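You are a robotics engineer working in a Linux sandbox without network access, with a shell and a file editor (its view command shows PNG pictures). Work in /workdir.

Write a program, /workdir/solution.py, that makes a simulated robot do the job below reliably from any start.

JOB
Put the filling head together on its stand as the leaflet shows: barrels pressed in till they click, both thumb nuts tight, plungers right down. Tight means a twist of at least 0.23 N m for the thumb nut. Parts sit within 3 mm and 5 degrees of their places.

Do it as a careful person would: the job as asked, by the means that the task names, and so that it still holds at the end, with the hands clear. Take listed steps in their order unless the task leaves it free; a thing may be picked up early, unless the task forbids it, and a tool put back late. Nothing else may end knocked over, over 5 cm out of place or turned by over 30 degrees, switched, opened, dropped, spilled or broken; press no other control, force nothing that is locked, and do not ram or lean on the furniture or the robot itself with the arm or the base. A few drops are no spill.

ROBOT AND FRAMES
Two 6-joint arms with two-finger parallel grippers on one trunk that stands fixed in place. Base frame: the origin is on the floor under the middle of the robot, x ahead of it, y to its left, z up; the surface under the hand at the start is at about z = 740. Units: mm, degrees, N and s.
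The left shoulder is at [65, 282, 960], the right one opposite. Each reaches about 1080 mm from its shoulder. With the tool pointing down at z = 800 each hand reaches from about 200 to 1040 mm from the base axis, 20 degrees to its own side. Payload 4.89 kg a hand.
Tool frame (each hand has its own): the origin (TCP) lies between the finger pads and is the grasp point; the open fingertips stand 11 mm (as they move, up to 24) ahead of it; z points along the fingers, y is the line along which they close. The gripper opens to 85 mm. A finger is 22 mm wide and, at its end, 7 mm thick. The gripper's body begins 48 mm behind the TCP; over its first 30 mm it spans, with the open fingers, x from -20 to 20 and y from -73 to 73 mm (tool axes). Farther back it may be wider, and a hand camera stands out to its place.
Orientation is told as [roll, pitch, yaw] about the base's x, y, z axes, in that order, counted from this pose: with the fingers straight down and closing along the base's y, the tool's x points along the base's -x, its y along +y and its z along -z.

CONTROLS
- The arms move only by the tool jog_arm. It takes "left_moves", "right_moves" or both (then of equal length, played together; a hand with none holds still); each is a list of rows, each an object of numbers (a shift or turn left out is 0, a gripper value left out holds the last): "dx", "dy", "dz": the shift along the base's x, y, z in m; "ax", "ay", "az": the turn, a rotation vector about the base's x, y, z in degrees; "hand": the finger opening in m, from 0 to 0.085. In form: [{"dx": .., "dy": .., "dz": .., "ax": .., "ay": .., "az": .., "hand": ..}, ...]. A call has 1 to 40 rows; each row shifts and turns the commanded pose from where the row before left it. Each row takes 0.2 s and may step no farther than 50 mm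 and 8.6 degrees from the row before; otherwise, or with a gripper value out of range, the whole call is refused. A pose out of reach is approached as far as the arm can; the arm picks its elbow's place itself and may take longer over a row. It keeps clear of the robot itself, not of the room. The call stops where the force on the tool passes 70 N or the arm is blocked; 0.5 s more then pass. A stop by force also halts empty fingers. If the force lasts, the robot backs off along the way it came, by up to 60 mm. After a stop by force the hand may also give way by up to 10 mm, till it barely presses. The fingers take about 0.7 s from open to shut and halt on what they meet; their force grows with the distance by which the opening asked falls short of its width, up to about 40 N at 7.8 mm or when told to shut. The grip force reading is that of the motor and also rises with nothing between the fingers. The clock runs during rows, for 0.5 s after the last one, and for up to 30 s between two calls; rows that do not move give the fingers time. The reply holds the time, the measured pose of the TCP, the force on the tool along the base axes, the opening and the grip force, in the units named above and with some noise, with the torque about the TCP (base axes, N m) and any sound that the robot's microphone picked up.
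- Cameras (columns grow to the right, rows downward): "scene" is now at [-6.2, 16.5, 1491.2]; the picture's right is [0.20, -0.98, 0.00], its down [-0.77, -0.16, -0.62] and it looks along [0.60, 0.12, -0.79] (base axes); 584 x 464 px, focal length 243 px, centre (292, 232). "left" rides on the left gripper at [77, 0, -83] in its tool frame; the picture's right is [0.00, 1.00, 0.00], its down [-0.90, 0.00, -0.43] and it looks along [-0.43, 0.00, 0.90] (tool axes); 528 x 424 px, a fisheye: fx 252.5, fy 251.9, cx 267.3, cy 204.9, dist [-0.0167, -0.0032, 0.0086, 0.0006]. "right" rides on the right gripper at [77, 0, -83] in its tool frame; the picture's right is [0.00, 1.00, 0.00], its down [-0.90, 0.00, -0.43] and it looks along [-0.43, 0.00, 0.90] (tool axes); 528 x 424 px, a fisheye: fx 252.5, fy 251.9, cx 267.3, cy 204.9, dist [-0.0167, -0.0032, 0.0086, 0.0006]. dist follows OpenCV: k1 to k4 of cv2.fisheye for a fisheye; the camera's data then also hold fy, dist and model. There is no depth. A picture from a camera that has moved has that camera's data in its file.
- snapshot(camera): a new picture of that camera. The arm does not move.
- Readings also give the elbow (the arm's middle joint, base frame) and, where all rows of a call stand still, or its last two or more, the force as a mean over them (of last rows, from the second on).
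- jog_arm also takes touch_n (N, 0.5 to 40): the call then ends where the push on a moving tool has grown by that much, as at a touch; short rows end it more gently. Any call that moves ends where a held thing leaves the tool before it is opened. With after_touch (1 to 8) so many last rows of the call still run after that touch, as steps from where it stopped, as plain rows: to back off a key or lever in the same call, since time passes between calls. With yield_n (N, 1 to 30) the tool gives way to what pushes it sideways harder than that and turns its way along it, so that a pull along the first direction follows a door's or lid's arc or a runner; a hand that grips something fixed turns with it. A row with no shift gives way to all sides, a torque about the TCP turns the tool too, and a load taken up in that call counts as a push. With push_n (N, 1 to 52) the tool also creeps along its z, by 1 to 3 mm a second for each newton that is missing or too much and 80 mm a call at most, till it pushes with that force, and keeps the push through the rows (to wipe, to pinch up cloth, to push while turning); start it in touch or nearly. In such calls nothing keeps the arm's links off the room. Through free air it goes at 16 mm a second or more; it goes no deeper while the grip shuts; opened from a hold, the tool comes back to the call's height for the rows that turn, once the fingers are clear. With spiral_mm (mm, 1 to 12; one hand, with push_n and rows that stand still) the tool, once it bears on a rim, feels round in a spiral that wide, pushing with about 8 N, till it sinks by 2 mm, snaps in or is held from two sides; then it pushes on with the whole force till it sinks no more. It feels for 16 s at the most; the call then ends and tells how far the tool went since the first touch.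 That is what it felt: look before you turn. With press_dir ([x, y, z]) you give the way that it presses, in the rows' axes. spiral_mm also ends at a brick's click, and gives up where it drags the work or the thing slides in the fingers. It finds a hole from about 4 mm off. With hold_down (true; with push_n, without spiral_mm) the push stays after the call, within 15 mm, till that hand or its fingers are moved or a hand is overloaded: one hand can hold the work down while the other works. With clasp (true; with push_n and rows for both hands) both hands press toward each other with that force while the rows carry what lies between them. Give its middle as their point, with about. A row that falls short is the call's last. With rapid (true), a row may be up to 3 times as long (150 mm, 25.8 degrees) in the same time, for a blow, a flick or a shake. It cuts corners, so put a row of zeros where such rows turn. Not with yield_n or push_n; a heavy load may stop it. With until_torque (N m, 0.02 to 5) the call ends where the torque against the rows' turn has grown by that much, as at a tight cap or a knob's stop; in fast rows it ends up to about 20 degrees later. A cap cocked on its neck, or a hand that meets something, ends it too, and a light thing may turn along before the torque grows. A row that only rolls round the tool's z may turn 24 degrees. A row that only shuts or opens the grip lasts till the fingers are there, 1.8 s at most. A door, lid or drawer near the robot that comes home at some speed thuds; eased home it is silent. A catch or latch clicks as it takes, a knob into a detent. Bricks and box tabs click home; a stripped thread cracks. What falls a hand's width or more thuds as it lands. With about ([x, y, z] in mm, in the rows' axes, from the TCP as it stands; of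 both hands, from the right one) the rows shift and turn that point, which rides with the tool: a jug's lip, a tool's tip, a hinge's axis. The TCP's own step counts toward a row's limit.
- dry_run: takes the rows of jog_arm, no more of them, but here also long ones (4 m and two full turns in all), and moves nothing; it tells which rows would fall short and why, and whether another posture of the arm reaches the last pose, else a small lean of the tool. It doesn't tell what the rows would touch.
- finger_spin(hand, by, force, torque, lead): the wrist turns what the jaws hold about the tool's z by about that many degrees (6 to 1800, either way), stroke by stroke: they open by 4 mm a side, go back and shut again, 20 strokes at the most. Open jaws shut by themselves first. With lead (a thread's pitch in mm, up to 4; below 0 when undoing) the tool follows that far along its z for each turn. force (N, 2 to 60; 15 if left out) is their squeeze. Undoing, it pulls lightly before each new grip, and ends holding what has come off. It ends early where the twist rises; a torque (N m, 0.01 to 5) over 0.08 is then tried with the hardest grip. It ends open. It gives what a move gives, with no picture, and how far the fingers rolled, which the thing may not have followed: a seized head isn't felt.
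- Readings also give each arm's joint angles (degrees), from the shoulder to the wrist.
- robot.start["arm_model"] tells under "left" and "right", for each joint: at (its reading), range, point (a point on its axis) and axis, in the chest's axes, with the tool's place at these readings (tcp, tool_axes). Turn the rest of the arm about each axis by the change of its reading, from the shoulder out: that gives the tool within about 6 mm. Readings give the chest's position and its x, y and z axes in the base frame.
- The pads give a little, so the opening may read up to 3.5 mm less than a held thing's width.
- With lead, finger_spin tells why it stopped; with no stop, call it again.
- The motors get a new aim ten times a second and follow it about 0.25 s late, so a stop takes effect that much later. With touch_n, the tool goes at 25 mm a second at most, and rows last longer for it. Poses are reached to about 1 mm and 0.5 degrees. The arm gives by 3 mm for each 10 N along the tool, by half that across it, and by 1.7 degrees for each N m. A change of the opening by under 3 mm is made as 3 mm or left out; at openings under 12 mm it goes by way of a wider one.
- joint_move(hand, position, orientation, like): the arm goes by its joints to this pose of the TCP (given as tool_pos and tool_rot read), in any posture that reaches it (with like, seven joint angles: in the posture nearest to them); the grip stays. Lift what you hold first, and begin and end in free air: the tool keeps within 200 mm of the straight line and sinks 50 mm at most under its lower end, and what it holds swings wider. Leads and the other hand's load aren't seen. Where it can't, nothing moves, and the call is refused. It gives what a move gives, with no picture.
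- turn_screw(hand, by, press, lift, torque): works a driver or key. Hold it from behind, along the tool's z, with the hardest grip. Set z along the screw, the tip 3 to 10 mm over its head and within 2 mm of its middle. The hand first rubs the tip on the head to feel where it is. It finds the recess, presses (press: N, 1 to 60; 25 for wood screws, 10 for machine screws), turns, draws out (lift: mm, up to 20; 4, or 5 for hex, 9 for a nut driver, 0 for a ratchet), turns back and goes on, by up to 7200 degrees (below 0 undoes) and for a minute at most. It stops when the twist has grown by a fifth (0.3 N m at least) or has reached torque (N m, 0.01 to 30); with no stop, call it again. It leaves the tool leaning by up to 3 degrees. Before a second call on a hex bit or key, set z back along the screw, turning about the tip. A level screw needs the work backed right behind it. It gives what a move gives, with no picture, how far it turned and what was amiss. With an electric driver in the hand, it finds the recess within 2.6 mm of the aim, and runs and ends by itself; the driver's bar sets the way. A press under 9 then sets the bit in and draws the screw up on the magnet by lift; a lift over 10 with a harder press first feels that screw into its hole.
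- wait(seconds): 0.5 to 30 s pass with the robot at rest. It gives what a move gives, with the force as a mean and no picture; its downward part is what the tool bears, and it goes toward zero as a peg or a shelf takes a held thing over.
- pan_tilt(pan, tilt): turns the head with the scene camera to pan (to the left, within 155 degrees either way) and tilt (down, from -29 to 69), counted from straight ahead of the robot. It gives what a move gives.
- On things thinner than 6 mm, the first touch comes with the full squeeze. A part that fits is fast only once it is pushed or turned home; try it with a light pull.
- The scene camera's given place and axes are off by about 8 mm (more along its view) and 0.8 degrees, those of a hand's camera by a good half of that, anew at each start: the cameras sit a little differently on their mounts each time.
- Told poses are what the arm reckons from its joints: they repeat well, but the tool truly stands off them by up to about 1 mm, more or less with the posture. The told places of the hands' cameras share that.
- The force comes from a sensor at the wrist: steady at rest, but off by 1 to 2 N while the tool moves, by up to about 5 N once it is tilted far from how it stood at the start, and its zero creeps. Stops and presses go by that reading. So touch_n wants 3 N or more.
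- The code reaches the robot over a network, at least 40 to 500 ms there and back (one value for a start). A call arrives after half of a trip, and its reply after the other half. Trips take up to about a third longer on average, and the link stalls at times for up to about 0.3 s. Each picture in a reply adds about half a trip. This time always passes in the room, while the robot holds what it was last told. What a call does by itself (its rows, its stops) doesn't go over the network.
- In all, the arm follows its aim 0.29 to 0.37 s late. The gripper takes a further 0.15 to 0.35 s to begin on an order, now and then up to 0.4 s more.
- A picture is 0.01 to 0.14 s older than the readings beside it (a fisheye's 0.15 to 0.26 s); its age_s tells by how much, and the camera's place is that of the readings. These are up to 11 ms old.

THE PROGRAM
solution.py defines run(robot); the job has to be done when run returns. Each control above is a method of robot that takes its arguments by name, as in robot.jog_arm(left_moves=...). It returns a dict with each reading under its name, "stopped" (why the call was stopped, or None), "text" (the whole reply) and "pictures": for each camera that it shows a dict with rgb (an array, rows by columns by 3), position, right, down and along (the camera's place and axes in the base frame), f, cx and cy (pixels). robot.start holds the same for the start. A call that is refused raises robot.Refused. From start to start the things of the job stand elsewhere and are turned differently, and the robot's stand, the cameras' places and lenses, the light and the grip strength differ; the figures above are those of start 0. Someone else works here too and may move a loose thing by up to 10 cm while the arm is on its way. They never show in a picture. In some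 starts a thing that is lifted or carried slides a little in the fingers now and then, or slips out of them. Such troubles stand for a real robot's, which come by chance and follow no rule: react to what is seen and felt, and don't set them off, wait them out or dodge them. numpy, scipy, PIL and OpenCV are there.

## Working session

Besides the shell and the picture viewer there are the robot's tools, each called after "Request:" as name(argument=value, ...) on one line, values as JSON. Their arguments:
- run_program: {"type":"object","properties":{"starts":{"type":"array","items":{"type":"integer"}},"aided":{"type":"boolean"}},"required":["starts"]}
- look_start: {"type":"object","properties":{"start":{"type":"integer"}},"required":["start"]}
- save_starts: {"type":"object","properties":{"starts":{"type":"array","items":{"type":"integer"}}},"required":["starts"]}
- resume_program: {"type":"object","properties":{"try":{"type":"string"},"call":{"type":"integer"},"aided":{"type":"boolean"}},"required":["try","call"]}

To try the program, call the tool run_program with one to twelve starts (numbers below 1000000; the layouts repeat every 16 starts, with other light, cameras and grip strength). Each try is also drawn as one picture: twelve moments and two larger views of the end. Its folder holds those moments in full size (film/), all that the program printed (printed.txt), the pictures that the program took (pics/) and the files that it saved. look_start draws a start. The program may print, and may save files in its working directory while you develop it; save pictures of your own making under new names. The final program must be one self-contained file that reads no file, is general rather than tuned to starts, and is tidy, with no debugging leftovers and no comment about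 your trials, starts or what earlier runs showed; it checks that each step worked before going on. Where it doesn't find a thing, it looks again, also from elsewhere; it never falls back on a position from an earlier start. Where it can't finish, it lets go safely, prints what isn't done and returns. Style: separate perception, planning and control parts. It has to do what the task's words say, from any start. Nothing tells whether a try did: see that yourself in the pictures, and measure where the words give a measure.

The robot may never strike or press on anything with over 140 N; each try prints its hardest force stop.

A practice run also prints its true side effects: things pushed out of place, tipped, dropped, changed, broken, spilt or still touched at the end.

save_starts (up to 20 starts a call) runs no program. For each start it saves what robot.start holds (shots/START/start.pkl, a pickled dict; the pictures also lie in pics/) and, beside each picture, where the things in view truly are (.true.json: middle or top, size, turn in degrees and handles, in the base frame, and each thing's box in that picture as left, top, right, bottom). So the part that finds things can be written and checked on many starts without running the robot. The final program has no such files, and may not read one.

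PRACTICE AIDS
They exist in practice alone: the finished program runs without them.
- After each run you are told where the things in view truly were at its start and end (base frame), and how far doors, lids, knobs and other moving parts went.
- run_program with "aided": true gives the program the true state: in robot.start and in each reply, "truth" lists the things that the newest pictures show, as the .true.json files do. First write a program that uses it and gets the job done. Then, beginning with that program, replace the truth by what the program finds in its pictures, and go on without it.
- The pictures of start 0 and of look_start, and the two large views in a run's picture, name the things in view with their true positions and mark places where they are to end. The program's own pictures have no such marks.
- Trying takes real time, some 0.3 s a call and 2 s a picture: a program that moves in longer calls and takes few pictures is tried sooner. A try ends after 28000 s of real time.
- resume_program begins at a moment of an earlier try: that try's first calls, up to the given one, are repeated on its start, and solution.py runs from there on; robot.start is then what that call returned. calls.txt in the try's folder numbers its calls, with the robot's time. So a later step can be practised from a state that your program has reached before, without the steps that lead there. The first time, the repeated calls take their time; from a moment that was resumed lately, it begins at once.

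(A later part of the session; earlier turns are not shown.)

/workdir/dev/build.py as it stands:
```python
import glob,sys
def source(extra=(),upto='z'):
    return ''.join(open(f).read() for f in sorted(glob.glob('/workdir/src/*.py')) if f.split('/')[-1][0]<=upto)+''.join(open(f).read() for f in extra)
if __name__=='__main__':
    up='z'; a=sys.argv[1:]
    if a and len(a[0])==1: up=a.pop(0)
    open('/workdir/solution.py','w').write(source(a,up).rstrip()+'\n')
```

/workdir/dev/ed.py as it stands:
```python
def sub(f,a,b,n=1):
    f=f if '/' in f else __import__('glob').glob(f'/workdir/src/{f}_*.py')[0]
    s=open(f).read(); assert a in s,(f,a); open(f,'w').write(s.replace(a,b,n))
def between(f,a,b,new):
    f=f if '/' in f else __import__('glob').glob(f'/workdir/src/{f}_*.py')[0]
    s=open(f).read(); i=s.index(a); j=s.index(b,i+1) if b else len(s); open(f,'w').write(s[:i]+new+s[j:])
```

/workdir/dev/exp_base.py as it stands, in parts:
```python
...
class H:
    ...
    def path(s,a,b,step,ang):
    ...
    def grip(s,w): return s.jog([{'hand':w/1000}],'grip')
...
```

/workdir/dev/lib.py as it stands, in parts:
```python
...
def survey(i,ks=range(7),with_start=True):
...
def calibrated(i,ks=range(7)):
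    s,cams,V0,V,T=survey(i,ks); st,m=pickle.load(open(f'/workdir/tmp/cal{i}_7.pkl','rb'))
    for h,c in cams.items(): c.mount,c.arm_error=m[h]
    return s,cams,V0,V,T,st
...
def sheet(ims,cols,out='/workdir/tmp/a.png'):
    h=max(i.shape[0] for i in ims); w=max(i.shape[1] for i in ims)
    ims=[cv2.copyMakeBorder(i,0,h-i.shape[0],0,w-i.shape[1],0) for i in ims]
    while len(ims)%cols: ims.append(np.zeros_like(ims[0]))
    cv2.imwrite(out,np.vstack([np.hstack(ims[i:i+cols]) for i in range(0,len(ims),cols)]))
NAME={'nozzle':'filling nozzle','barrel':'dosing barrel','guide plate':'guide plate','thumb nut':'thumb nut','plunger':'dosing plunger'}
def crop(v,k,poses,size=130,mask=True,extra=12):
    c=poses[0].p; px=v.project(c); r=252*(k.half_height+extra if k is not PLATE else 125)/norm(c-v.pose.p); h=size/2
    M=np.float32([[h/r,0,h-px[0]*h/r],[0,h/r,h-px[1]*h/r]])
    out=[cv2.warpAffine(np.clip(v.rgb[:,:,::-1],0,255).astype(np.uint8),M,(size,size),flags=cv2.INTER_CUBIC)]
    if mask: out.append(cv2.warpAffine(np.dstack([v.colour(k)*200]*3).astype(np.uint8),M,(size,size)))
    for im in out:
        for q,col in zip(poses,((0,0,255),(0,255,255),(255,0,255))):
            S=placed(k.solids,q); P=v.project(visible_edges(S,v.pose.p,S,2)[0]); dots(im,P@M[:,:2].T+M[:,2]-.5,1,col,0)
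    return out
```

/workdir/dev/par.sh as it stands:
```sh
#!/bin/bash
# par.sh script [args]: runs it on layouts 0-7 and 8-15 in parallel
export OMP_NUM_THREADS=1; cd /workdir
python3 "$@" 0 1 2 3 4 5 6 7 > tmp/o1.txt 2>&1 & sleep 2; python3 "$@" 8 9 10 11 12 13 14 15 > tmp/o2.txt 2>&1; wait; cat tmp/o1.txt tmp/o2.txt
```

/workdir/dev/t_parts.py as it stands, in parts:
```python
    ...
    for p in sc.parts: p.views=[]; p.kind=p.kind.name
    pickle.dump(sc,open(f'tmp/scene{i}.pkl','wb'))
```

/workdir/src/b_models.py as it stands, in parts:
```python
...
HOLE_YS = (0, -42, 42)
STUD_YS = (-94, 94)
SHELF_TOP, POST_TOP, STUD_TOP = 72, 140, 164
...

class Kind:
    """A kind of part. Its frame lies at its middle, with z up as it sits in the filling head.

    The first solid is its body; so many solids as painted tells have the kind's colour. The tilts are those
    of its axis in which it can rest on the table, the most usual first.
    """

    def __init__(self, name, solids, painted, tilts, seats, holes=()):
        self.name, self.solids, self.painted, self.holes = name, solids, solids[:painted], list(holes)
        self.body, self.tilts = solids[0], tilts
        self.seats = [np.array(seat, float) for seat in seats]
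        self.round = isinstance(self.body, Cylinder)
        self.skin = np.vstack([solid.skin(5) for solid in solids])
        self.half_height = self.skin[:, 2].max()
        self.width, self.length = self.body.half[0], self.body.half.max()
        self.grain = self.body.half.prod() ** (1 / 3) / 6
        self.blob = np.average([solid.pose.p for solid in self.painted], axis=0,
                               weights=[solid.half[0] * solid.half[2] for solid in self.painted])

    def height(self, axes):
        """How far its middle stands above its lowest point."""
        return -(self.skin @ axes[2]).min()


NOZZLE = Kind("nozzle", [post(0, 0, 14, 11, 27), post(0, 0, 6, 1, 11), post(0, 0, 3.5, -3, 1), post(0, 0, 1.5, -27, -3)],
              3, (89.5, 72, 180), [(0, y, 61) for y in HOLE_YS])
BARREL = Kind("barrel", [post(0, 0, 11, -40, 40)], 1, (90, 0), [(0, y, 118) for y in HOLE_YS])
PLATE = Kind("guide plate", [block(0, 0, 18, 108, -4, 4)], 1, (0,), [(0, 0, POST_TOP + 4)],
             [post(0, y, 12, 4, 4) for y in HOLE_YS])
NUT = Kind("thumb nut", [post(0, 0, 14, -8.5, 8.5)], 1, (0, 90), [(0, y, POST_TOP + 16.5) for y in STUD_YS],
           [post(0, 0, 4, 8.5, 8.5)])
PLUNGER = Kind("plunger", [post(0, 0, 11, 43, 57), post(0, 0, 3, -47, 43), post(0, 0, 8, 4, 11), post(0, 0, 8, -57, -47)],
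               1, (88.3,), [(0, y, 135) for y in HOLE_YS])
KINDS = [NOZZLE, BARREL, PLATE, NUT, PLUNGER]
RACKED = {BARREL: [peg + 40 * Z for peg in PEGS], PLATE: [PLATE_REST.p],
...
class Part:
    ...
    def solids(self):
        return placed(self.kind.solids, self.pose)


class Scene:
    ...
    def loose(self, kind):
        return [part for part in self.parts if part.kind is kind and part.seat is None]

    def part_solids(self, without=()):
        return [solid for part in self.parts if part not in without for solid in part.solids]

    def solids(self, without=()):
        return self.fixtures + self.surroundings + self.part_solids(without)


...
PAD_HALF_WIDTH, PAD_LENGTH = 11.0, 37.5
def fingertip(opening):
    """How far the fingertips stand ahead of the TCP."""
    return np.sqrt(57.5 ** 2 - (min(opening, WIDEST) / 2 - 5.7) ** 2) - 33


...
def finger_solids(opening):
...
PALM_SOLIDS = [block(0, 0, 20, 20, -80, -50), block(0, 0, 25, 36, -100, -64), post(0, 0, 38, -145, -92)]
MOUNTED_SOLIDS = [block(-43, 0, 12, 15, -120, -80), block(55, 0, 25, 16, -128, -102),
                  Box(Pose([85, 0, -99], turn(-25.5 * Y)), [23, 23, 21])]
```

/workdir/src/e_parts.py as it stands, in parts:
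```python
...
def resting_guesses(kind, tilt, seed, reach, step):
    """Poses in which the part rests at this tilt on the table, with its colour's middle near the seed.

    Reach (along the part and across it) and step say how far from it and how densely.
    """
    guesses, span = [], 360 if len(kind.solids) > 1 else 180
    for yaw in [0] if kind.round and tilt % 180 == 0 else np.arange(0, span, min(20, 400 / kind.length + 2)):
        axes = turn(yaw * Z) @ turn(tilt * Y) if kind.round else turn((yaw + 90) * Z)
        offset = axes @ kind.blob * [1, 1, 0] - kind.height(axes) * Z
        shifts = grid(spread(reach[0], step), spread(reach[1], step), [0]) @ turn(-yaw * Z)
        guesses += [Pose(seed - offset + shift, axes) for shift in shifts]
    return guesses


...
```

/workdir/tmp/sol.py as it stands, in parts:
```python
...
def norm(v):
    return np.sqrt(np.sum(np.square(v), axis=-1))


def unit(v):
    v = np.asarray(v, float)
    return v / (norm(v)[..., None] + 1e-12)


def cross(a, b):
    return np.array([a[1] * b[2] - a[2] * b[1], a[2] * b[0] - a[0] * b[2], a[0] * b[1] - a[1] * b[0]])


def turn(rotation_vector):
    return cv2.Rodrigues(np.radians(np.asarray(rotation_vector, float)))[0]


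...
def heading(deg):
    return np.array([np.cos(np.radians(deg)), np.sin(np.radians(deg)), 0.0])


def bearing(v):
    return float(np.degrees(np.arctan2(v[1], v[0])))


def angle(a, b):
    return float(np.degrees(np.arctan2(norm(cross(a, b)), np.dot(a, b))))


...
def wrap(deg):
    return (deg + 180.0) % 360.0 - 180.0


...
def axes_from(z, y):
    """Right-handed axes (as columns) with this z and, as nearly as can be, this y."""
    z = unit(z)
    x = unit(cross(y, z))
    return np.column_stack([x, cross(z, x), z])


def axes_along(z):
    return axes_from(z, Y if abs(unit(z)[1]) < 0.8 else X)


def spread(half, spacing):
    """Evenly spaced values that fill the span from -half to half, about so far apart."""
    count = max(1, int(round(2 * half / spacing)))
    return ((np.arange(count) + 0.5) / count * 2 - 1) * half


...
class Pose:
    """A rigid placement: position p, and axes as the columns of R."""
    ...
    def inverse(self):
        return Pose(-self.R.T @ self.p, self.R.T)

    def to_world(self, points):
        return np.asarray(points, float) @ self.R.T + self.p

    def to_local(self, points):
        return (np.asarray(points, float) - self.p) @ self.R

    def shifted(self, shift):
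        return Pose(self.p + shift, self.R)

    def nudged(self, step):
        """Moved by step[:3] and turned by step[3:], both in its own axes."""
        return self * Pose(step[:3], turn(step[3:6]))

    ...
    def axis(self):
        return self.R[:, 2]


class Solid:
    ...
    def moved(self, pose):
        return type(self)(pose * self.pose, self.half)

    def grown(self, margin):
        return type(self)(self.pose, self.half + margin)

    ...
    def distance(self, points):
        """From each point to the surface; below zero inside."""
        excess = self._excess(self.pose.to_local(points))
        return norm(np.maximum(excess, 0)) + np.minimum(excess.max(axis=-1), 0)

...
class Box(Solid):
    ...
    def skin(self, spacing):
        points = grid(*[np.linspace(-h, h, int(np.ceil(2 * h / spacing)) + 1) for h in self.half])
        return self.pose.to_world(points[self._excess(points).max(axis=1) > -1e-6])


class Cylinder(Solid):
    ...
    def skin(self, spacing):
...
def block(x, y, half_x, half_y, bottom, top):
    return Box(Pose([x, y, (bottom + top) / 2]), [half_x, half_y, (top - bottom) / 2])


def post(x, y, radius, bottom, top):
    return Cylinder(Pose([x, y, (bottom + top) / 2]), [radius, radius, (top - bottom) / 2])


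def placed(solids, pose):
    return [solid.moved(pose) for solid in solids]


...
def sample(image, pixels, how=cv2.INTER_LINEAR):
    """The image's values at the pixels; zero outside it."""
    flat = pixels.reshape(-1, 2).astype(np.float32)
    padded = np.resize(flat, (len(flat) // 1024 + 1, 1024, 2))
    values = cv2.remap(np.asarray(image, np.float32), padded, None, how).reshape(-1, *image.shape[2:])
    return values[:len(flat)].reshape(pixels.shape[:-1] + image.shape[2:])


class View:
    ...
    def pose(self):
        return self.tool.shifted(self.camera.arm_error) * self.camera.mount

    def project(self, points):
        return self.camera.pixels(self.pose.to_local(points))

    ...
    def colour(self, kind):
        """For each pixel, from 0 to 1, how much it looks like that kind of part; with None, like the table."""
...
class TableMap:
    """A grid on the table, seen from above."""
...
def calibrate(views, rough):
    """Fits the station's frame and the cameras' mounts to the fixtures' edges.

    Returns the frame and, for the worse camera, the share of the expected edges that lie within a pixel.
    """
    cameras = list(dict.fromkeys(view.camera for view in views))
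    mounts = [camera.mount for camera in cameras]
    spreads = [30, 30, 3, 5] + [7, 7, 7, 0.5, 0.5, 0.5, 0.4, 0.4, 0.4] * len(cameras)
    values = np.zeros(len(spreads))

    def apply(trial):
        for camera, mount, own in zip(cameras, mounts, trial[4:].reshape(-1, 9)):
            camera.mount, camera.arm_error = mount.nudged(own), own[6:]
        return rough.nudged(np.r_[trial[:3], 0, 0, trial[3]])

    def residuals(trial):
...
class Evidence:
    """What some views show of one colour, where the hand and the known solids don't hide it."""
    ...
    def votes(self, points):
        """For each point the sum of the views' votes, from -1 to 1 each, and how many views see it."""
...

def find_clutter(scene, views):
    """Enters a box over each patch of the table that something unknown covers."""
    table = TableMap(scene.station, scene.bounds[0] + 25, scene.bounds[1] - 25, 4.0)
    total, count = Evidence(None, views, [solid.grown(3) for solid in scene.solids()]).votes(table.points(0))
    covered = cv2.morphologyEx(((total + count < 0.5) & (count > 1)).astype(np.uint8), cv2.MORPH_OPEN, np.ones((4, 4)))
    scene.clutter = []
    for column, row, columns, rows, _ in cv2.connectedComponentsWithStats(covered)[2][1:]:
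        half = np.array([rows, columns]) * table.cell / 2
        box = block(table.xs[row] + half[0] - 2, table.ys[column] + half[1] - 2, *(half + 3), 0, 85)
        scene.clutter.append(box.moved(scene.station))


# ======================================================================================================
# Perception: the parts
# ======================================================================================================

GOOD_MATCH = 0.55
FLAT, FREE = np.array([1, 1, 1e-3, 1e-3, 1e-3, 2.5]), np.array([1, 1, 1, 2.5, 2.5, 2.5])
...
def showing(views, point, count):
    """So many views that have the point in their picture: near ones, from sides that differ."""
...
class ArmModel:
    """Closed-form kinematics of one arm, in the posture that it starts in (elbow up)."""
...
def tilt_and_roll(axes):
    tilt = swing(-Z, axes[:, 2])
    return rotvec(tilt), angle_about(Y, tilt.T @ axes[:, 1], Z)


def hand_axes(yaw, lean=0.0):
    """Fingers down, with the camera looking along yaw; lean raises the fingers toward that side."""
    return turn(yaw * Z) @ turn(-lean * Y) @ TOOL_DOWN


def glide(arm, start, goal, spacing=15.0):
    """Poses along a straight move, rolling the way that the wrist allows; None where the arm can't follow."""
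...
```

```bash
cd /workdir && export OMP_NUM_THREADS=1 && cat > tmp/x.py <<'E'
import sys; sys.path.insert(0,'dev')
from lib import *
ims=[]
for i in (0,2,3,6,9,11,13):
    s,cams,V0,V,T,st=calibrated(i)
    sc=pickle.load(open(f'tmp/scene{i}.pkl','rb'))
    for p in sc.parts:
        if p.kind!='barrel': continue
        tt=min([t for t in T if t['name']=='dosing barrel'],key=lambda t:norm(p.pose.p-t['centre']))
        a=p.pose.axis; known=abs(tt['tilt']-90)>=2 and abs(a[2])>0.015
        if known and (a[2]>0)!=(tt['tilt']<90): a=-a
        v=min([v for v in showing(V,p.pose.p,4)],key=lambda v:norm(v.pose.p-p.pose.p)*(1+abs(unit(v.pose.p-p.pose.p)@a)))
        e=unit(v.pose.p-p.pose.p); side=unit(cross(a,e)); up=cross(side,a); u=np.arange(-14,14,.3)
        P=p.pose.p+np.arange(48,-48,-.3)[:,None,None]*a+u[None,:,None]*side+np.sqrt(np.maximum(121-u*u,0))[None,:,None]*up
        im=np.ascontiguousarray(np.clip(sample(v.rgb,v.project(P),cv2.INTER_CUBIC)[:,:,::-1],0,255).astype(np.uint8))
        cv2.putText(im,f"{i} {'UP' if known else ''}",(2,14),0,.5,(0,0,255),1); ims.append(im)
sheet(ims,21)
E
python3 tmp/x.py
```

```text
(no output)
```

View /workdir/tmp/a.png

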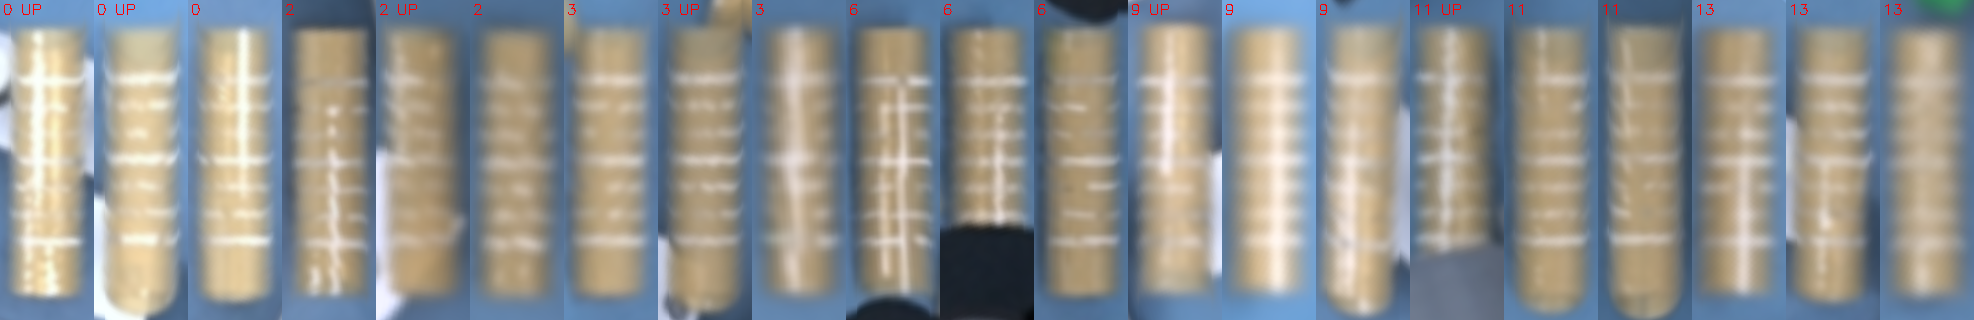

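```bash
cd /workdir && export OMP_NUM_THREADS=1
PYTHONPATH=dev python3 - <<'E'
from ed import *
between('b','class Kind:','KINDS = ','''class Kind:
    """A kind of part. Its frame lies at its middle, with z up as it sits in the filling head.

    solids: the first is the body that is gripped; so many as painted tells have the kind's colour.
    tilts: those of its axis in which it can rest on a table, the most usual first.
    seats: its places in the station's frame; entry: how far over its seat it first meets a rim.
    """

    def __init__(self, name, solids, painted, tilts, seats, entry, holes=()):
        self.name, self.solids, self.painted, self.holes = name, solids, solids[:painted], list(holes)
        self.tilts, self.seats, self.entry = tilts, [np.array(seat, float) for seat in seats], entry
        self.body = solids[0]
        self.round, self.reversible = isinstance(self.body, Cylinder), len(solids) == 1
        self.width, self.size = 2 * self.body.half[0], self.body.half.max()
        self.grain = self.body.half.prod() ** (1 / 3) / 6
        self.skin = np.vstack([solid.skin(5) for solid in solids])
        self.blob = np.average([solid.pose.p for solid in self.painted], axis=0,
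                               weights=[solid.half[0] * solid.half[2] for solid in self.painted])

    def height(self, axes):
        """How far its middle stands above its lowest point."""
        return -(self.skin @ axes[2]).min()


NOZZLE = Kind("nozzle", [post(0, 0, 14, 11, 27), post(0, 0, 6, 1, 11), post(0, 0, 3.5, -3, 1), post(0, 0, 1.5, -27, -3)],
              3, (89.5, 72, 180), [(0, y, 61) for y in HOLE_YS], 38)
BARREL = Kind("barrel", [post(0, 0, 11, -40, 40)], 1, (90, 0), [(0, y, 118) for y in HOLE_YS], 10)
PLATE = Kind("guide plate", [block(0, 0, 18, 108, -4, 4)], 1, (0,), [(0, 0, POST_TOP + 4)], 24,
             [post(0, y, 12, 4, 4) for y in HOLE_YS])
NUT = Kind("thumb nut", [post(0, 0, 14, -8.5, 8.5)], 1, (0, 90), [(0, y, POST_TOP + 16.5) for y in STUD_YS], 16,
           [post(0, 0, 4, 8.5, 8.5)])
PLUNGER = Kind("plunger", [post(0, 0, 11, 43, 57), post(0, 0, 3, -47, 43), post(0, 0, 8, 4, 11), post(0, 0, 8, -57, -47)],
               1, (88.3,), [(0, y, 135) for y in HOLE_YS], 80)
''')
sub('dev/lib.py','k.half_height+extra','k.skin[:,2].max()+extra')
s=open('src/e_parts.py').read().replace('kind.length','kind.size').replace('360 if len(kind.solids) > 1 else 180','180 if kind.reversible else 360'); open('src/e_parts.py','w').write(s)
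between('d','def find_clutter',None,'''def find_clutter(scene, views):
    """Enters a box over each patch of the table that something unknown covers."""
    table = TableMap(scene.station, scene.bounds[0] + 25, scene.bounds[1] - 25, 4.0)
    points = table.points(0)
    total, count = Evidence(None, views, [solid.grown(4) for solid in scene.solids()]).votes(points)
    covered = (total + count < 0.5) & (count > 1)
    for leaf in scene.surroundings[1:]:
        covered &= leaf.distance(points) > 110 * (leaf.pose.to_local(points)[..., 0] * leaf.pose.axis[0] > 0) + 12
    covered = cv2.morphologyEx(covered.astype(np.uint8), cv2.MORPH_OPEN, np.ones((4, 4)))
    scene.clutter = []
    for column, row, columns, rows, _ in cv2.connectedComponentsWithStats(covered)[2][1:]:
        half = np.array([rows, columns]) * table.cell / 2
        box = block(table.xs[row] + half[0] - 2, table.ys[column] + half[1] - 2, *(half + 3), 0, 85)
        scene.clutter.append(box.moved(scene.station))


''')
sub('d','spreads = [30, 30, 3, 5]','spreads = [30, 30, 1, 5]')
E
cat >> dev/lib.py <<'E'
def scene_of(i):
    sc=pickle.load(open(f'/workdir/tmp/scene{i}.pkl','rb'))
    for p in sc.parts: p.kind=[k for k in KINDS if k.name==p.kind][0]
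    return sc
E
cat > tmp/x.py <<'E'
import sys; sys.path.insert(0,'dev')
from lib import *
for i in map(int,sys.argv[1:]):
    s,cams,V0,V,T,st=calibrated(i); sc=scene_of(i); find_clutter(sc,V0+V)
    print(i,sc.bounds.ravel(),[tuple(np.r_[st.to_local(b.pose.p)[:2],b.half[:2]].round().astype(int).tolist()) for b in sc.clutter])
    for p in sc.parts: p.kind=p.kind.name
    pickle.dump(sc,open(f'tmp/scene{i}.pkl','wb'))
E
dev/par.sh tmp/x.py
```

```text
0 [-424. -900.  376.  608.] [(-81, -445, 11, 15), (-43, -637, 29, 79), (-33, -779, 23, 57), (13, -435, 17, 53), (39, -793, 23, 87)]
1 [-424. -900.  376.  608.] [(-79, -441, 13, 19), (-45, -625, 27, 71), (-35, -779, 21, 57), (13, -409, 17, 23), (37, -793, 25, 87)]
2 [-424. -900.  372.  604.] [(-99, -853, 17, 27), (-79, -445, 13, 15), (-35, -639, 37, 85), (-31, -777, 25, 59), (13, -435, 17, 53), (39, -793, 27, 87)]
3 [-424. -900.  376.  604.] [(-83, -443, 13, 17), (-39, -689, 33, 131), (13, -437, 13, 51), (37, -793, 25, 87)]
4 [-424. -900.  372.  604.] [(-97, -853, 15, 27), (-79, -445, 13, 19), (-37, -693, 35, 139), (13, -435, 17, 53), (37, -793, 25, 87)]
5 [-424. -900.  376.  604.] [(-101, -849, 15, 19), (-81, -445, 11, 19), (-43, -635, 29, 81), (-33, -777, 23, 55), (13, -437, 17, 55), (39, -821, 23, 59), (39, -735, 23, 29)]
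6 [-424. -900.  376.  604.] [(-79, -445, 13, 15), (-41, -635, 31, 81), (-35, -781, 21, 55), (13, -413, 17, 31), (39, -825, 23, 55), (39, -735, 23, 29)]
7 [-424. -900.  376.  604.] [(-97, -855, 15, 25), (-79, -443, 13, 17), (-37, -695, 35, 141), (13, -437, 17, 51), (39, -793, 23, 87)]
8 [-424. -900.  376.  604.] [(-99, -855, 17, 25), (-83, -445, 13, 19), (-37, -637, 35, 79), (-33, -781, 23, 55), (13, -441, 17, 51), (39, -793, 23, 87)]
9 [-424. -900.  376.  604.] [(-81, -447, 11, 17), (-45, -627, 27, 69), (-35, -783, 21, 53), (13, -437, 17, 51), (39, -827, 23, 53), (39, -739, 23, 29)]
10 [-424. -900.  376.  608.] [(-99, -855, 17, 25), (-81, -443, 15, 21), (-35, -695, 37, 141), (13, -435, 17, 53), (41, -793, 25, 87)]
11 [-424. -900.  372.  604.] [(-83, -445, 13, 15), (-37, -695, 35, 141), (11, -437, 19, 55), (37, -793, 25, 87)]
12 [-424. -900.  372.  608.] [(-99, -853, 17, 27), (-79, -447, 13, 17), (-37, -695, 35, 141), (13, -439, 17, 53), (37, -793, 25, 87)]
13 [-424. -900.  376.  608.] [(-99, -855, 17, 25), (-81, -445, 11, 15), (-37, -625, 35, 71), (-33, -783, 23, 53), (13, -437, 17, 51), (41, -795, 25, 85)]
14 [-424. -900.  368.  604.] [(-101, -855, 15, 25), (-79, -445, 13, 15), (-37, -695, 35, 141), (13, -435, 17, 53), (39, -793, 27, 87)]
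15 [-424. -900.  372.  604.] [(-81, -445, 15, 19), (-37, -695, 35, 141), (11, -437, 19, 55), (41, -793, 25, 87)]
```

```bash
cd /workdir && export OMP_NUM_THREADS=1 && cat > src/l_space.py <<'E'
# ======================================================================================================
# Planning: free space
# ======================================================================================================

TRUNK = block(0, 0, 170, 280, 0, 1600)
ROOMY = 14.0


def outer_skin(solids, spacing):
    skins = [solid.skin(spacing) for solid in solids]
    return np.vstack([skin[np.all([other.distance(skin) > -0.5 for other in solids], axis=0)] for skin in skins])


@lru_cache(maxsize=None)
def palm_points():
    return outer_skin(PALM_SOLIDS + MOUNTED_SOLIDS, 14)


@lru_cache(maxsize=None)
def hand_points(opening):
    """Points on the hand in the tool's frame, in groups, each with the margin that it is given."""
    solids = finger_solids(opening)
    tips = [solid for index, solid in enumerate(solids) if index % 5 < 2]
    links = [solid for solid in solids if solid not in tips]
    return [(outer_skin(tips, 4), 0.0), (outer_skin(links, 8), 2.0), (palm_points(), 7.0)]


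def arm_solids(arm, tool):
    """A generous hull of an arm and its hand."""
    posture = arm.posture(tool, slack=0)
    hull = placed([post(0, 0, 72, -150, 25), block(70, 0, 42, 28, -135, -68)], tool)
    return hull + [Cylinder(Pose((a + b) / 2, axes_along(b - a)), [radius, radius, norm(b - a) / 2 + radius])
                   for a, b, radius in (posture[1] if posture else [])]


class Space:
    """Where one arm may go: within its reach, above the floor and clear of the solids."""

    def __init__(self, arm, solids, floor):
        self.arm, self.solids, self.floor = arm, solids, floor
        corners = np.array([solid.corners for solid in solids])
        self.low, self.high = corners.min(axis=1), corners.max(axis=1)

    def plus(self, solids):
        return Space(self.arm, self.solids + solids, self.floor)

    def distance(self, points, margin=0.0, enough=ROOMY):
        """From the points to the nearest solid, less the margin; enough at the most."""
        low, high = points.min(axis=0) - enough - margin, points.max(axis=0) + enough + margin
        close = np.flatnonzero(np.all((self.low < high) & (self.high > low), axis=1))
        return min([self.solids[index].distance(points).min() - margin for index in close] + [enough])

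    def gap(self, tool, opening, load=None, enough=ROOMY):
        """How far the arm, the hand and the points of its load keep from the solids; below zero if they don't."""
        posture = self.arm.posture(tool)
        if posture is None:
            return -np.inf
        groups = [(tool.to_world(points), margin) for points, margin in hand_points(round(opening))]
        groups += [(np.linspace(a, b, int(norm(b - a) / 30) + 2), radius + 8) for a, b, radius in posture[1][1:]]
        if load is not None:
            groups.append((tool.to_world(load), 0.0))
        if min(points[:, 2].min() - margin for points, margin in groups) < self.floor:
            return -np.inf
        if min(TRUNK.distance(points).min() for points, _ in groups[:3]) < 0:
            return -np.inf
        for points, margin in groups:
            enough = self.distance(points, margin, enough)
            if enough < -3:
                break
        return enough

    def gap_along(self, tool, shift, opening, enough):
        """The least gap on a short straight move."""
        for share in np.linspace(1, 0, int(norm(shift) / 10) + 1, endpoint=False):
            enough = self.gap(tool.shifted(share * shift), opening, None, enough)
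            if enough < -3:
                break
        return enough

    def route(self, start, goal, opening, load=None):
        """The corners of a clear way that rises no more than it must, or None."""
        ends = [(pose, min(self.gap(pose, opening, load), ROOMY)) for pose in (start, goal)]
        if ends[1][1] < 0:
            return None
        verdicts = {}

        def wanted(pose):
            return min([ROOMY] + [gap + 0.15 * norm(pose.p - end.p) for end, gap in ends]) - 1

        def clear(a, b):
            if (a, b) not in verdicts:
                poses = glide(self.arm, a, b)
                verdicts[a, b] = poses is not None and all(
                    self.gap(pose, opening, load) >= max(wanted(pose), -2.9) for pose in poses[1::2] + poses[2::2])
            return verdicts[a, b]

        for vias in self._detours(start, goal):
            corners = [start] + vias + [goal]
            if all(clear(a, b) for a, b in zip(corners, corners[1:])):
                return corners[1:]
        return None

    def _detours(self, start, goal):
        yield []
        heights = [self.floor + rise for rise in (80, 120, 160, 200, 250, 310)]
        raised = {(pose, height): pose.shifted((height - pose.p[2]) * Z) for pose in (start, goal) for height in heights
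                  if height > pose.p[2] + 15}
        for height in heights:
            first, last = ([raised[pose, height]] if (pose, height) in raised else [] for pose in (start, goal))
            yield from (first, last, first + last)
        random = np.random.default_rng(2)
        for _ in range(150):
            place = (start.p + goal.p) / 2 + [-80, 0, 0] + random.normal(0, 110, 3)
            place[2] = self.floor + random.uniform(150, 380)
            middle = Pose(place, hand_axes(tilt_and_roll(random.choice([start, goal]).R)[1]))
            first, last = ([pose.shifted(random.uniform(20, 150) * random.choice([Z, -pose.axis]))]
                           for pose in (start, goal))
            yield first * random.integers(2) + [middle] + last * random.integers(2)


def viewpoints(camera, point, distance):
    """Tool poses from which the camera sees the point from that far, well clear of the fingers."""
    ahead = camera.mount.p + distance * unit([-0.27, 0, 1])
    for yaw, lean in product(range(-150, 181, 30), (-15, 10, 30)):
        axes = hand_axes(yaw, lean)
        yield Pose(point - axes @ ahead, axes)


E
cat > src/m_grips.py <<'E'
# ======================================================================================================
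# Planning: grips, picks and placements
# ======================================================================================================

Grip = namedtuple("Grip", "tool slant cost")
Pick = namedtuple("Pick", "part tool opening approach lift cost")
Placement = namedtuple("Placement", "tool short retreat cost")

TIGHTEST = 0.4
RELEASE = 4.5


def make_grip(kind, slant, bite, low, flipped):
    """A grip with the tool given in the part's frame, or None if it would hold badly.

    slant: the angle between the fingers and the part's downward axis.
    bite: how far the pads' leading corner reaches past that axis; low: the height of their lower corner.
    """
    sine, cosine = np.sin(np.radians(slant)), np.cos(np.radians(slant))
    along = np.array([sine, 0, -cosine])
    tip = np.array([bite - PAD_HALF_WIDTH * abs(cosine), 0, low + PAD_HALF_WIDTH * sine])
    tool = Pose(tip - fingertip(kind.width) * along, axes_from(along, -Y if flipped else Y))
    if not kind.round:
        tool = Pose(R=turn(90 * Z)) * tool
    contact, cost = contact_length(kind, tool.inverse()), 0.0
    if contact < 7 or min(solid.distance(tool.to_local(kind.skin)).min() for solid in PALM_SOLIDS + MOUNTED_SOLIDS) < 6:
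        return None
    if slant:
        cost += abs(slant - 50) / 15 + 0.4 * (kind.width / 2 - 1.3 - bite) + 0.5 * (kind is not NOZZLE) * (not flipped)
    return Grip(tool, slant, cost + 0.25 * max(0, min(14, 2 * kind.body.half[2]) - contact))


def contact_length(kind, held):
    """Over what length of its axis the pads touch a part that has this pose in the tool's frame."""
    x, _, z = held.to_world(kind.body.pose.p + np.outer(spread(kind.body.half[2], 0.5), Z)).T
    tip = fingertip(kind.width)
    return 0.5 * np.sum((np.abs(x) < PAD_HALF_WIDTH) & (z < tip) & (z > tip - PAD_LENGTH))


@lru_cache(maxsize=None)
def grips(kind):
    """All grips for a kind of part, the best first."""
    from_above = {NOZZLE: [12.5], BARREL: [14], PLATE: [-12, -2.7], NUT: [-4.5], PLUNGER: [38]}[kind]
    from_aside = {NOZZLE: [12.5, 16, 7], BARREL: [4, -8, 16, -20, 26, -34], PLATE: [], NUT: [-7.5], PLUNGER: [38, 43]}[kind]
    shapes = [(0, PAD_HALF_WIDTH, low) for low in from_above]
    shapes += product((35, 45, 55, 65, 78, 90, 110, 130), (kind.width / 2 - 1.3, kind.width / 2 - 4.5), from_aside)
    made = [make_grip(kind, *shape, flipped) for shape in shapes for flipped in (False, True)]
    return sorted(filter(None, made), key=lambda grip: grip.cost)


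def aspects(kind, pose):
    """The frames that the part could as well be given, by its symmetry, with x as far down as it goes."""
    ends = [pose, pose.nudged([0, 0, 0, 180, 0, 0])] if kind.reversible else [pose]
    if not kind.round:
        return [(end, 0.0) for end in ends]
    if abs(pose.axis[2]) > 0.8:
        return [(Pose(end.p, axes_from(end.axis, heading(yaw))), 0.0) for end in ends for yaw in range(0, 360, 15)]
    level = [Pose(end.p, axes_from(end.axis, cross(Z, end.axis))) for end in ends]
    return [(end.nudged([0, 0, 0, 0, 0, spin]), abs(spin) / 8) for end in level for spin in (0, -10, 10, -22, 22)]


def crowding(gap):
    return 6 / (gap + 1) - 6 / (ROOMY + 1)


def way_out(space, tool, opening, length, shifts=None):
    """The gap and the shift of the best short move of the empty hand away from a part."""
    options = [length * unit(way) for way in shifts or (-tool.axis, Z, Z - tool.axis)]
    return max(((space.gap_along(tool, shift, opening, 6), shift) for shift in options), key=lambda option: option[0])


def plan_lift(space, part, tool):
    """The shifts that take a gripped part out of where it lies, or None."""
    kind, skin = part.kind, part.pose.to_world(part.kind.skin)
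    if abs(part.pose.axis[2]) > 0.9:
        return [(45 if kind in (NOZZLE, PLUNGER) else 32) * Z]
    least = min(space.distance(skin), 0.5) - 0.8
    for aside in [0 * Z] + [reach * heading(yaw) + 2 * Z for reach in (8, 16, 28) for yaw in range(0, 360, 45)]:
        stops = [share * aside for share in (0.5, 1)] + [aside + rise * Z for rise in range(4, 41, 6)]
        if all(space.distance(skin + stop) > least and space.gap(tool.shifted(stop), kind.width, None, 1) > 0
               for stop in stops):
            return [aside, 40 * Z] if norm(aside) else [40 * Z]
    return None


def plan_pick(space, part, tool, cost):
    """How to come to this grip and leave with the part, or None."""
    width = part.kind.width
    if tool.axis[2] > -0.45:
        return None
    shut = space.gap(tool, width, None, 8)
    if shut < TIGHTEST:
        return None
    best = None
    for extra in (18, 11, 6):
        gap = min(space.gap(tool, width + extra, None, 8), shut, extra / 2)
        if gap > (best[0] if best else TIGHTEST):
            way_gap, approach = way_out(space, tool, width + extra, 45)
            if min(gap, way_gap) > (best[0] if best else TIGHTEST):
                best = min(gap, way_gap), width + extra, approach
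    lift = best and plan_lift(space, part, tool)
    if not lift:
        return None
    awkward = max(0, angle(tool.axis, -Z) - 35) / 12 + len(lift) - 1
    return Pick(part, tool, best[1], best[2], lift, cost + awkward + 2 * crowding(best[0]))


def picks(space, part, grip):
    for frame, cost in aspects(part.kind, part.pose):
        pick = plan_pick(space, part, frame * grip.tool, cost + grip.cost)
        if pick:
            yield pick


def upright(held, seat, yaw):
    """The tool's pose in which a part, held so, sits in the seat turned by yaw."""
    return seat.nudged([0, 0, 0, 0, 0, yaw]) * held.inverse()


def plan_placement(space, kind, tool, seat):
    """How to let go of a part with the tool at this pose, or a little short of it; None if there is no room."""
    after, best = space.plus(placed(kind.painted, seat)), None
    for short in (0, 4, 8, 12) if kind is NOZZLE else (0,):
        end, opening = tool.shifted(short * Z), kind.width + RELEASE
        gap = space.gap(end, opening, None, 6)
        if gap < TIGHTEST or (best and short / 4 + 2 * crowding(gap) >= best.cost):
            continue
        way_gap, retreat = way_out(space, end, opening, 45)
        gap = min(gap, way_gap, space.gap_along(end, (kind.entry + 12) * Z, kind.width, 6))
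        cost = short / 4 + 2 * crowding(max(gap, 0))
        if gap >= TIGHTEST and after.gap(end.shifted(retreat), opening, None, 1) > 0 and (not best or cost < best.cost):
            best = Placement(end, short, retreat, cost)
    return best


def best_placement(space, kind, held, seat):
    """The best way to put a part, held so, into the seat; None if there is none."""
    options = []
    for yaw in range(0, 360, 15 if kind.round else 180):
        tool = upright(held, seat, yaw)
        placement = plan_placement(space, kind, tool, seat)
        if placement:
            outward = tool.axis if angle(tool.axis, -Z) > 15 else -tool.R[:, 0]
            twist = abs(wrap(bearing(outward) - bearing(seat.p - space.arm.base) / 2))
            options.append(placement._replace(cost=placement.cost + twist / 90))
    return min(options, key=lambda placement: placement.cost, default=None)


E
cat > dev/t_plan.py <<'E'
from lib import *
for i in map(int,sys.argv[1:]):
    s=survey(i,[])[0]; sc=scene_of(i); arms={h:ArmModel(s['arm_model'][h],[0,0,960]) for h in('left','right')}
    t=time.time(); line=f'{i}:'
    def space(h,without): return Space(arms[h],sc.fixtures+[x.grown(8) for x in sc.surroundings]+sc.clutter+sc.part_solids(without),sc.table+0.8)
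    for k in KINDS:
        for idx in range(len(k.seats)):
            seat=sc.seat(k,idx); best=None; anyp=None; cache={}
            for part in sc.loose(k):
                for h in arms:
                    sp=space(h,[part])
                    for g in grips(k):
                        if best and g.cost>best[0]: break
                        if g.slant>66 and anyp: continue
                        pk=min(picks(sp,part,g),key=lambda p:p.cost,default=None)
                        if not pk: continue
                        if not anyp or pk.cost<anyp.cost: anyp=pk
                        if best and pk.cost>best[0] or g.slant>66 or (k is NUT and g.slant): continue
                        if (h,id(g)) not in cache: cache[h,id(g)]=best_placement(space(h,sc.loose(k)),k,g.tool.inverse(),seat)
                        pl=cache[h,id(g)]
                        if pl and (not best or pk.cost+pl.cost<best[0]): best=pk.cost+pl.cost,h,g,pk,pl
            if best:
                c,h,g,pk,pl=best; part=pk.part
                load=pk.tool.to_local(part.pose.to_world(k.skin)); sp=Space(arms[h],space(h,[part]).solids,sc.table+10)
                r=sp.route(pk.tool.shifted(sum(pk.lift)),pl.tool.shifted((k.entry+20)*Z),k.width,load)
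                line+=f' {k.name[0]}{h[0].upper()}{g.slant}:{pk.cost:.1f}+{pl.cost:.1f}'+(f's{pl.short}' if pl.short else '')+(f'r{len(r)}' if r else ' NOROUTE')
            elif anyp: part=anyp.part; line+=f' {k.name[0]}STAGE{anyp.cost:.1f}'
            else: part=sc.loose(k)[0]; line+=f' {k.name[0]}NONE{sc.station.to_local(part.pose.p).round()}'
            part.pose,part.seat=seat,idx
    print(line,'t',round(time.time()-t),flush=True)
E
dev/par.sh dev/t_plan.py
```

```text
Still running in the background as job /tmp/bash_jobs.1000/c5a4b36542b7 (pid 2990).
```

```bash
cd /workdir && cat tmp/o1.txt tmp/o2.txt
```

```text
0: nL55:2.0+1.2r2 nL55:2.0+2.4s4r3 nL65:5.2+3.2s4r3 bL55:1.2+1.1r3 bL65:2.4+1.5r3 bL55:4.6+1.5r4 gR0:1.3+1.7r2 tR0:1.2+1.5r2 tL0:1.2+1.5r2 pL0:0.9+0.9r2 pR0:0.9+1.2r2 pR0:0.9+1.2r4 t 187
1: nL55:2.0+1.2r2 nR65:3.2+3.2s4r3 nSTAGE11.3 bL55:1.2+1.1r3 bL55:1.2+1.6r4 bSTAGE7.7 gR0:1.4+1.7r2 tR0:1.2+1.5r2 tL0:1.2+1.5r2 pL0:0.9+0.9r3 pL0:0.9+1.2r2 pR0:0.9+1.2r4 t 169
2: nL55:2.0+1.1r2 nL55:2.0+2.4s4r2 nNONE[-73.  92.  14.] bL55:1.2+1.1r3 bL55:1.7+1.5r3 bL65:6.9+0.9r4 gR0:1.6+1.7r2 tR0:1.2+1.5r2 tL0:1.2+1.5r2 pL0:0.9+0.9r3 pR0:0.9+1.2r2 pR0:0.9+1.2r2 t 169
8: nR55:2.0+1.2r2 nL55:2.0+2.4s4r3 nR55:2.4+2.4s4r1 bL55:1.2+1.0r2 bL55:1.2+1.5r3 bNONE[-53. 203.   9.] gL0:1.6+1.7r2 tR0:1.2+1.5r2 tL0:1.2+1.5r2 pR0:0.9+0.9r2 pL0:0.9+1.2r3 pR0:0.9+1.2r4 t 188
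9: nR55:1.2+2.0s4r1 nL55:1.4+3.3s8r2 nNONE[-128.  209.   14.] bL55:1.2+1.0r3 bL55:1.5+1.5r3 bR65:6.5+1.5r3 gL0:1.4+1.7r2 tR0:1.2+1.5r2 tL0:1.2+1.5r2 pR0:0.9+0.9r2 pR0:0.9+1.3r2 pR0:0.9+1.2r4 t 157
10: nL55:2.0+1.1r2 nL55:1.4+4.4s12r3 nL65:9.8+2.4r4 bL55:1.2+1.1r2 bL55:1.4+1.5r3 bL55:1.7+1.1r3 gR0:1.4+1.7r2 tR0:1.2+1.5r2 tR0:2.7+1.5r2 pL0:0.9+0.9r3 pR0:0.9+1.2r2 pR0:0.9+1.2r2 t 146
```

```bash
cd /workdir && kill -- -$(cat /tmp/bash_jobs.1000/c5a4b36542b7/pid); export OMP_NUM_THREADS=1; cat > tmp/x.py <<'E'
import sys; sys.path.insert(0,'dev')
from lib import *
import cProfile,pstats
i=2
s=survey(i,[])[0]; sc=scene_of(i); arm=ArmModel(s['arm_model']['left'],[0,0,960])
sp=Space(arm,sc.fixtures+[x.grown(8) for x in sc.surroundings]+sc.clutter+sc.part_solids(),sc.table+0.8)
print([len(p) for p,m in hand_points(30)],[len(grips(k)) for k in KINDS],len(sp.solids))
g=grips(BARREL)[0]
pr=cProfile.Profile(); pr.enable(); best_placement(sp,BARREL,g.tool.inverse(),sc.seat(BARREL,0)); pr.disable()
pstats.Stats(pr).sort_stats('cumtime').print_stats(9)
ims=[]
for i,p in((2,(-73,92,14)),(8,(-53,203,9)),(9,(-128,209,14)),(1,(-10,170,14)),(1,(60,215,10)),(10,(-70,100,14))):
    s,cams,V0,V,T,st=calibrated(i); c=st.to_world(p); v=min(V,key=lambda v:angle(v.pose.p-c,Z)+99*(sample(v.hand_depth,v.project(c))<norm(c-v.pose.p)))
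    P=c+np.arange(100,-100,-.65)[:,None,None]*X+np.arange(100,-100,-.65)[None,:,None]*Y
    ims.append(np.clip(sample(v.rgb,v.project(P),cv2.INTER_CUBIC)[:,:,::-1],0,255).astype(np.uint8))
sheet(ims,6)
E
python3 tmp/x.py | grep -v '^$' | cut -c1-130
```

```text
[624, 574, 328] [92, 188, 2, 34, 56] 59
         226505 function calls (226497 primitive calls) in 0.753 seconds
   Ordered by: cumulative time
   List reduced from 151 to 9 due to restriction <9>
   ncalls  tottime  percall  cumtime  percall filename:lineno(function)
        1    0.001    0.001    0.753    0.753 /workdir/tmp/sol.py:1292(best_placement)
       24    0.001    0.000    0.749    0.031 /workdir/tmp/sol.py:1276(plan_placement)
      442    0.018    0.000    0.725    0.002 /workdir/tmp/sol.py:1081(gap)
       88    0.005    0.000    0.659    0.007 /workdir/tmp/sol.py:1100(gap_along)
       22    0.000    0.000    0.547    0.025 /workdir/tmp/sol.py:1222(way_out)
       44    0.000    0.000    0.545    0.012 {built-in method builtins.max}
       88    0.000    0.000    0.545    0.006 /workdir/tmp/sol.py:1225(<genexpr>)
     3080    0.070    0.000    0.273    0.000 /workdir/tmp/sol.py:1075(distance)
    24851    0.215    0.000    0.215    0.000 {method 'reduce' of 'numpy.ufunc' objects}
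```

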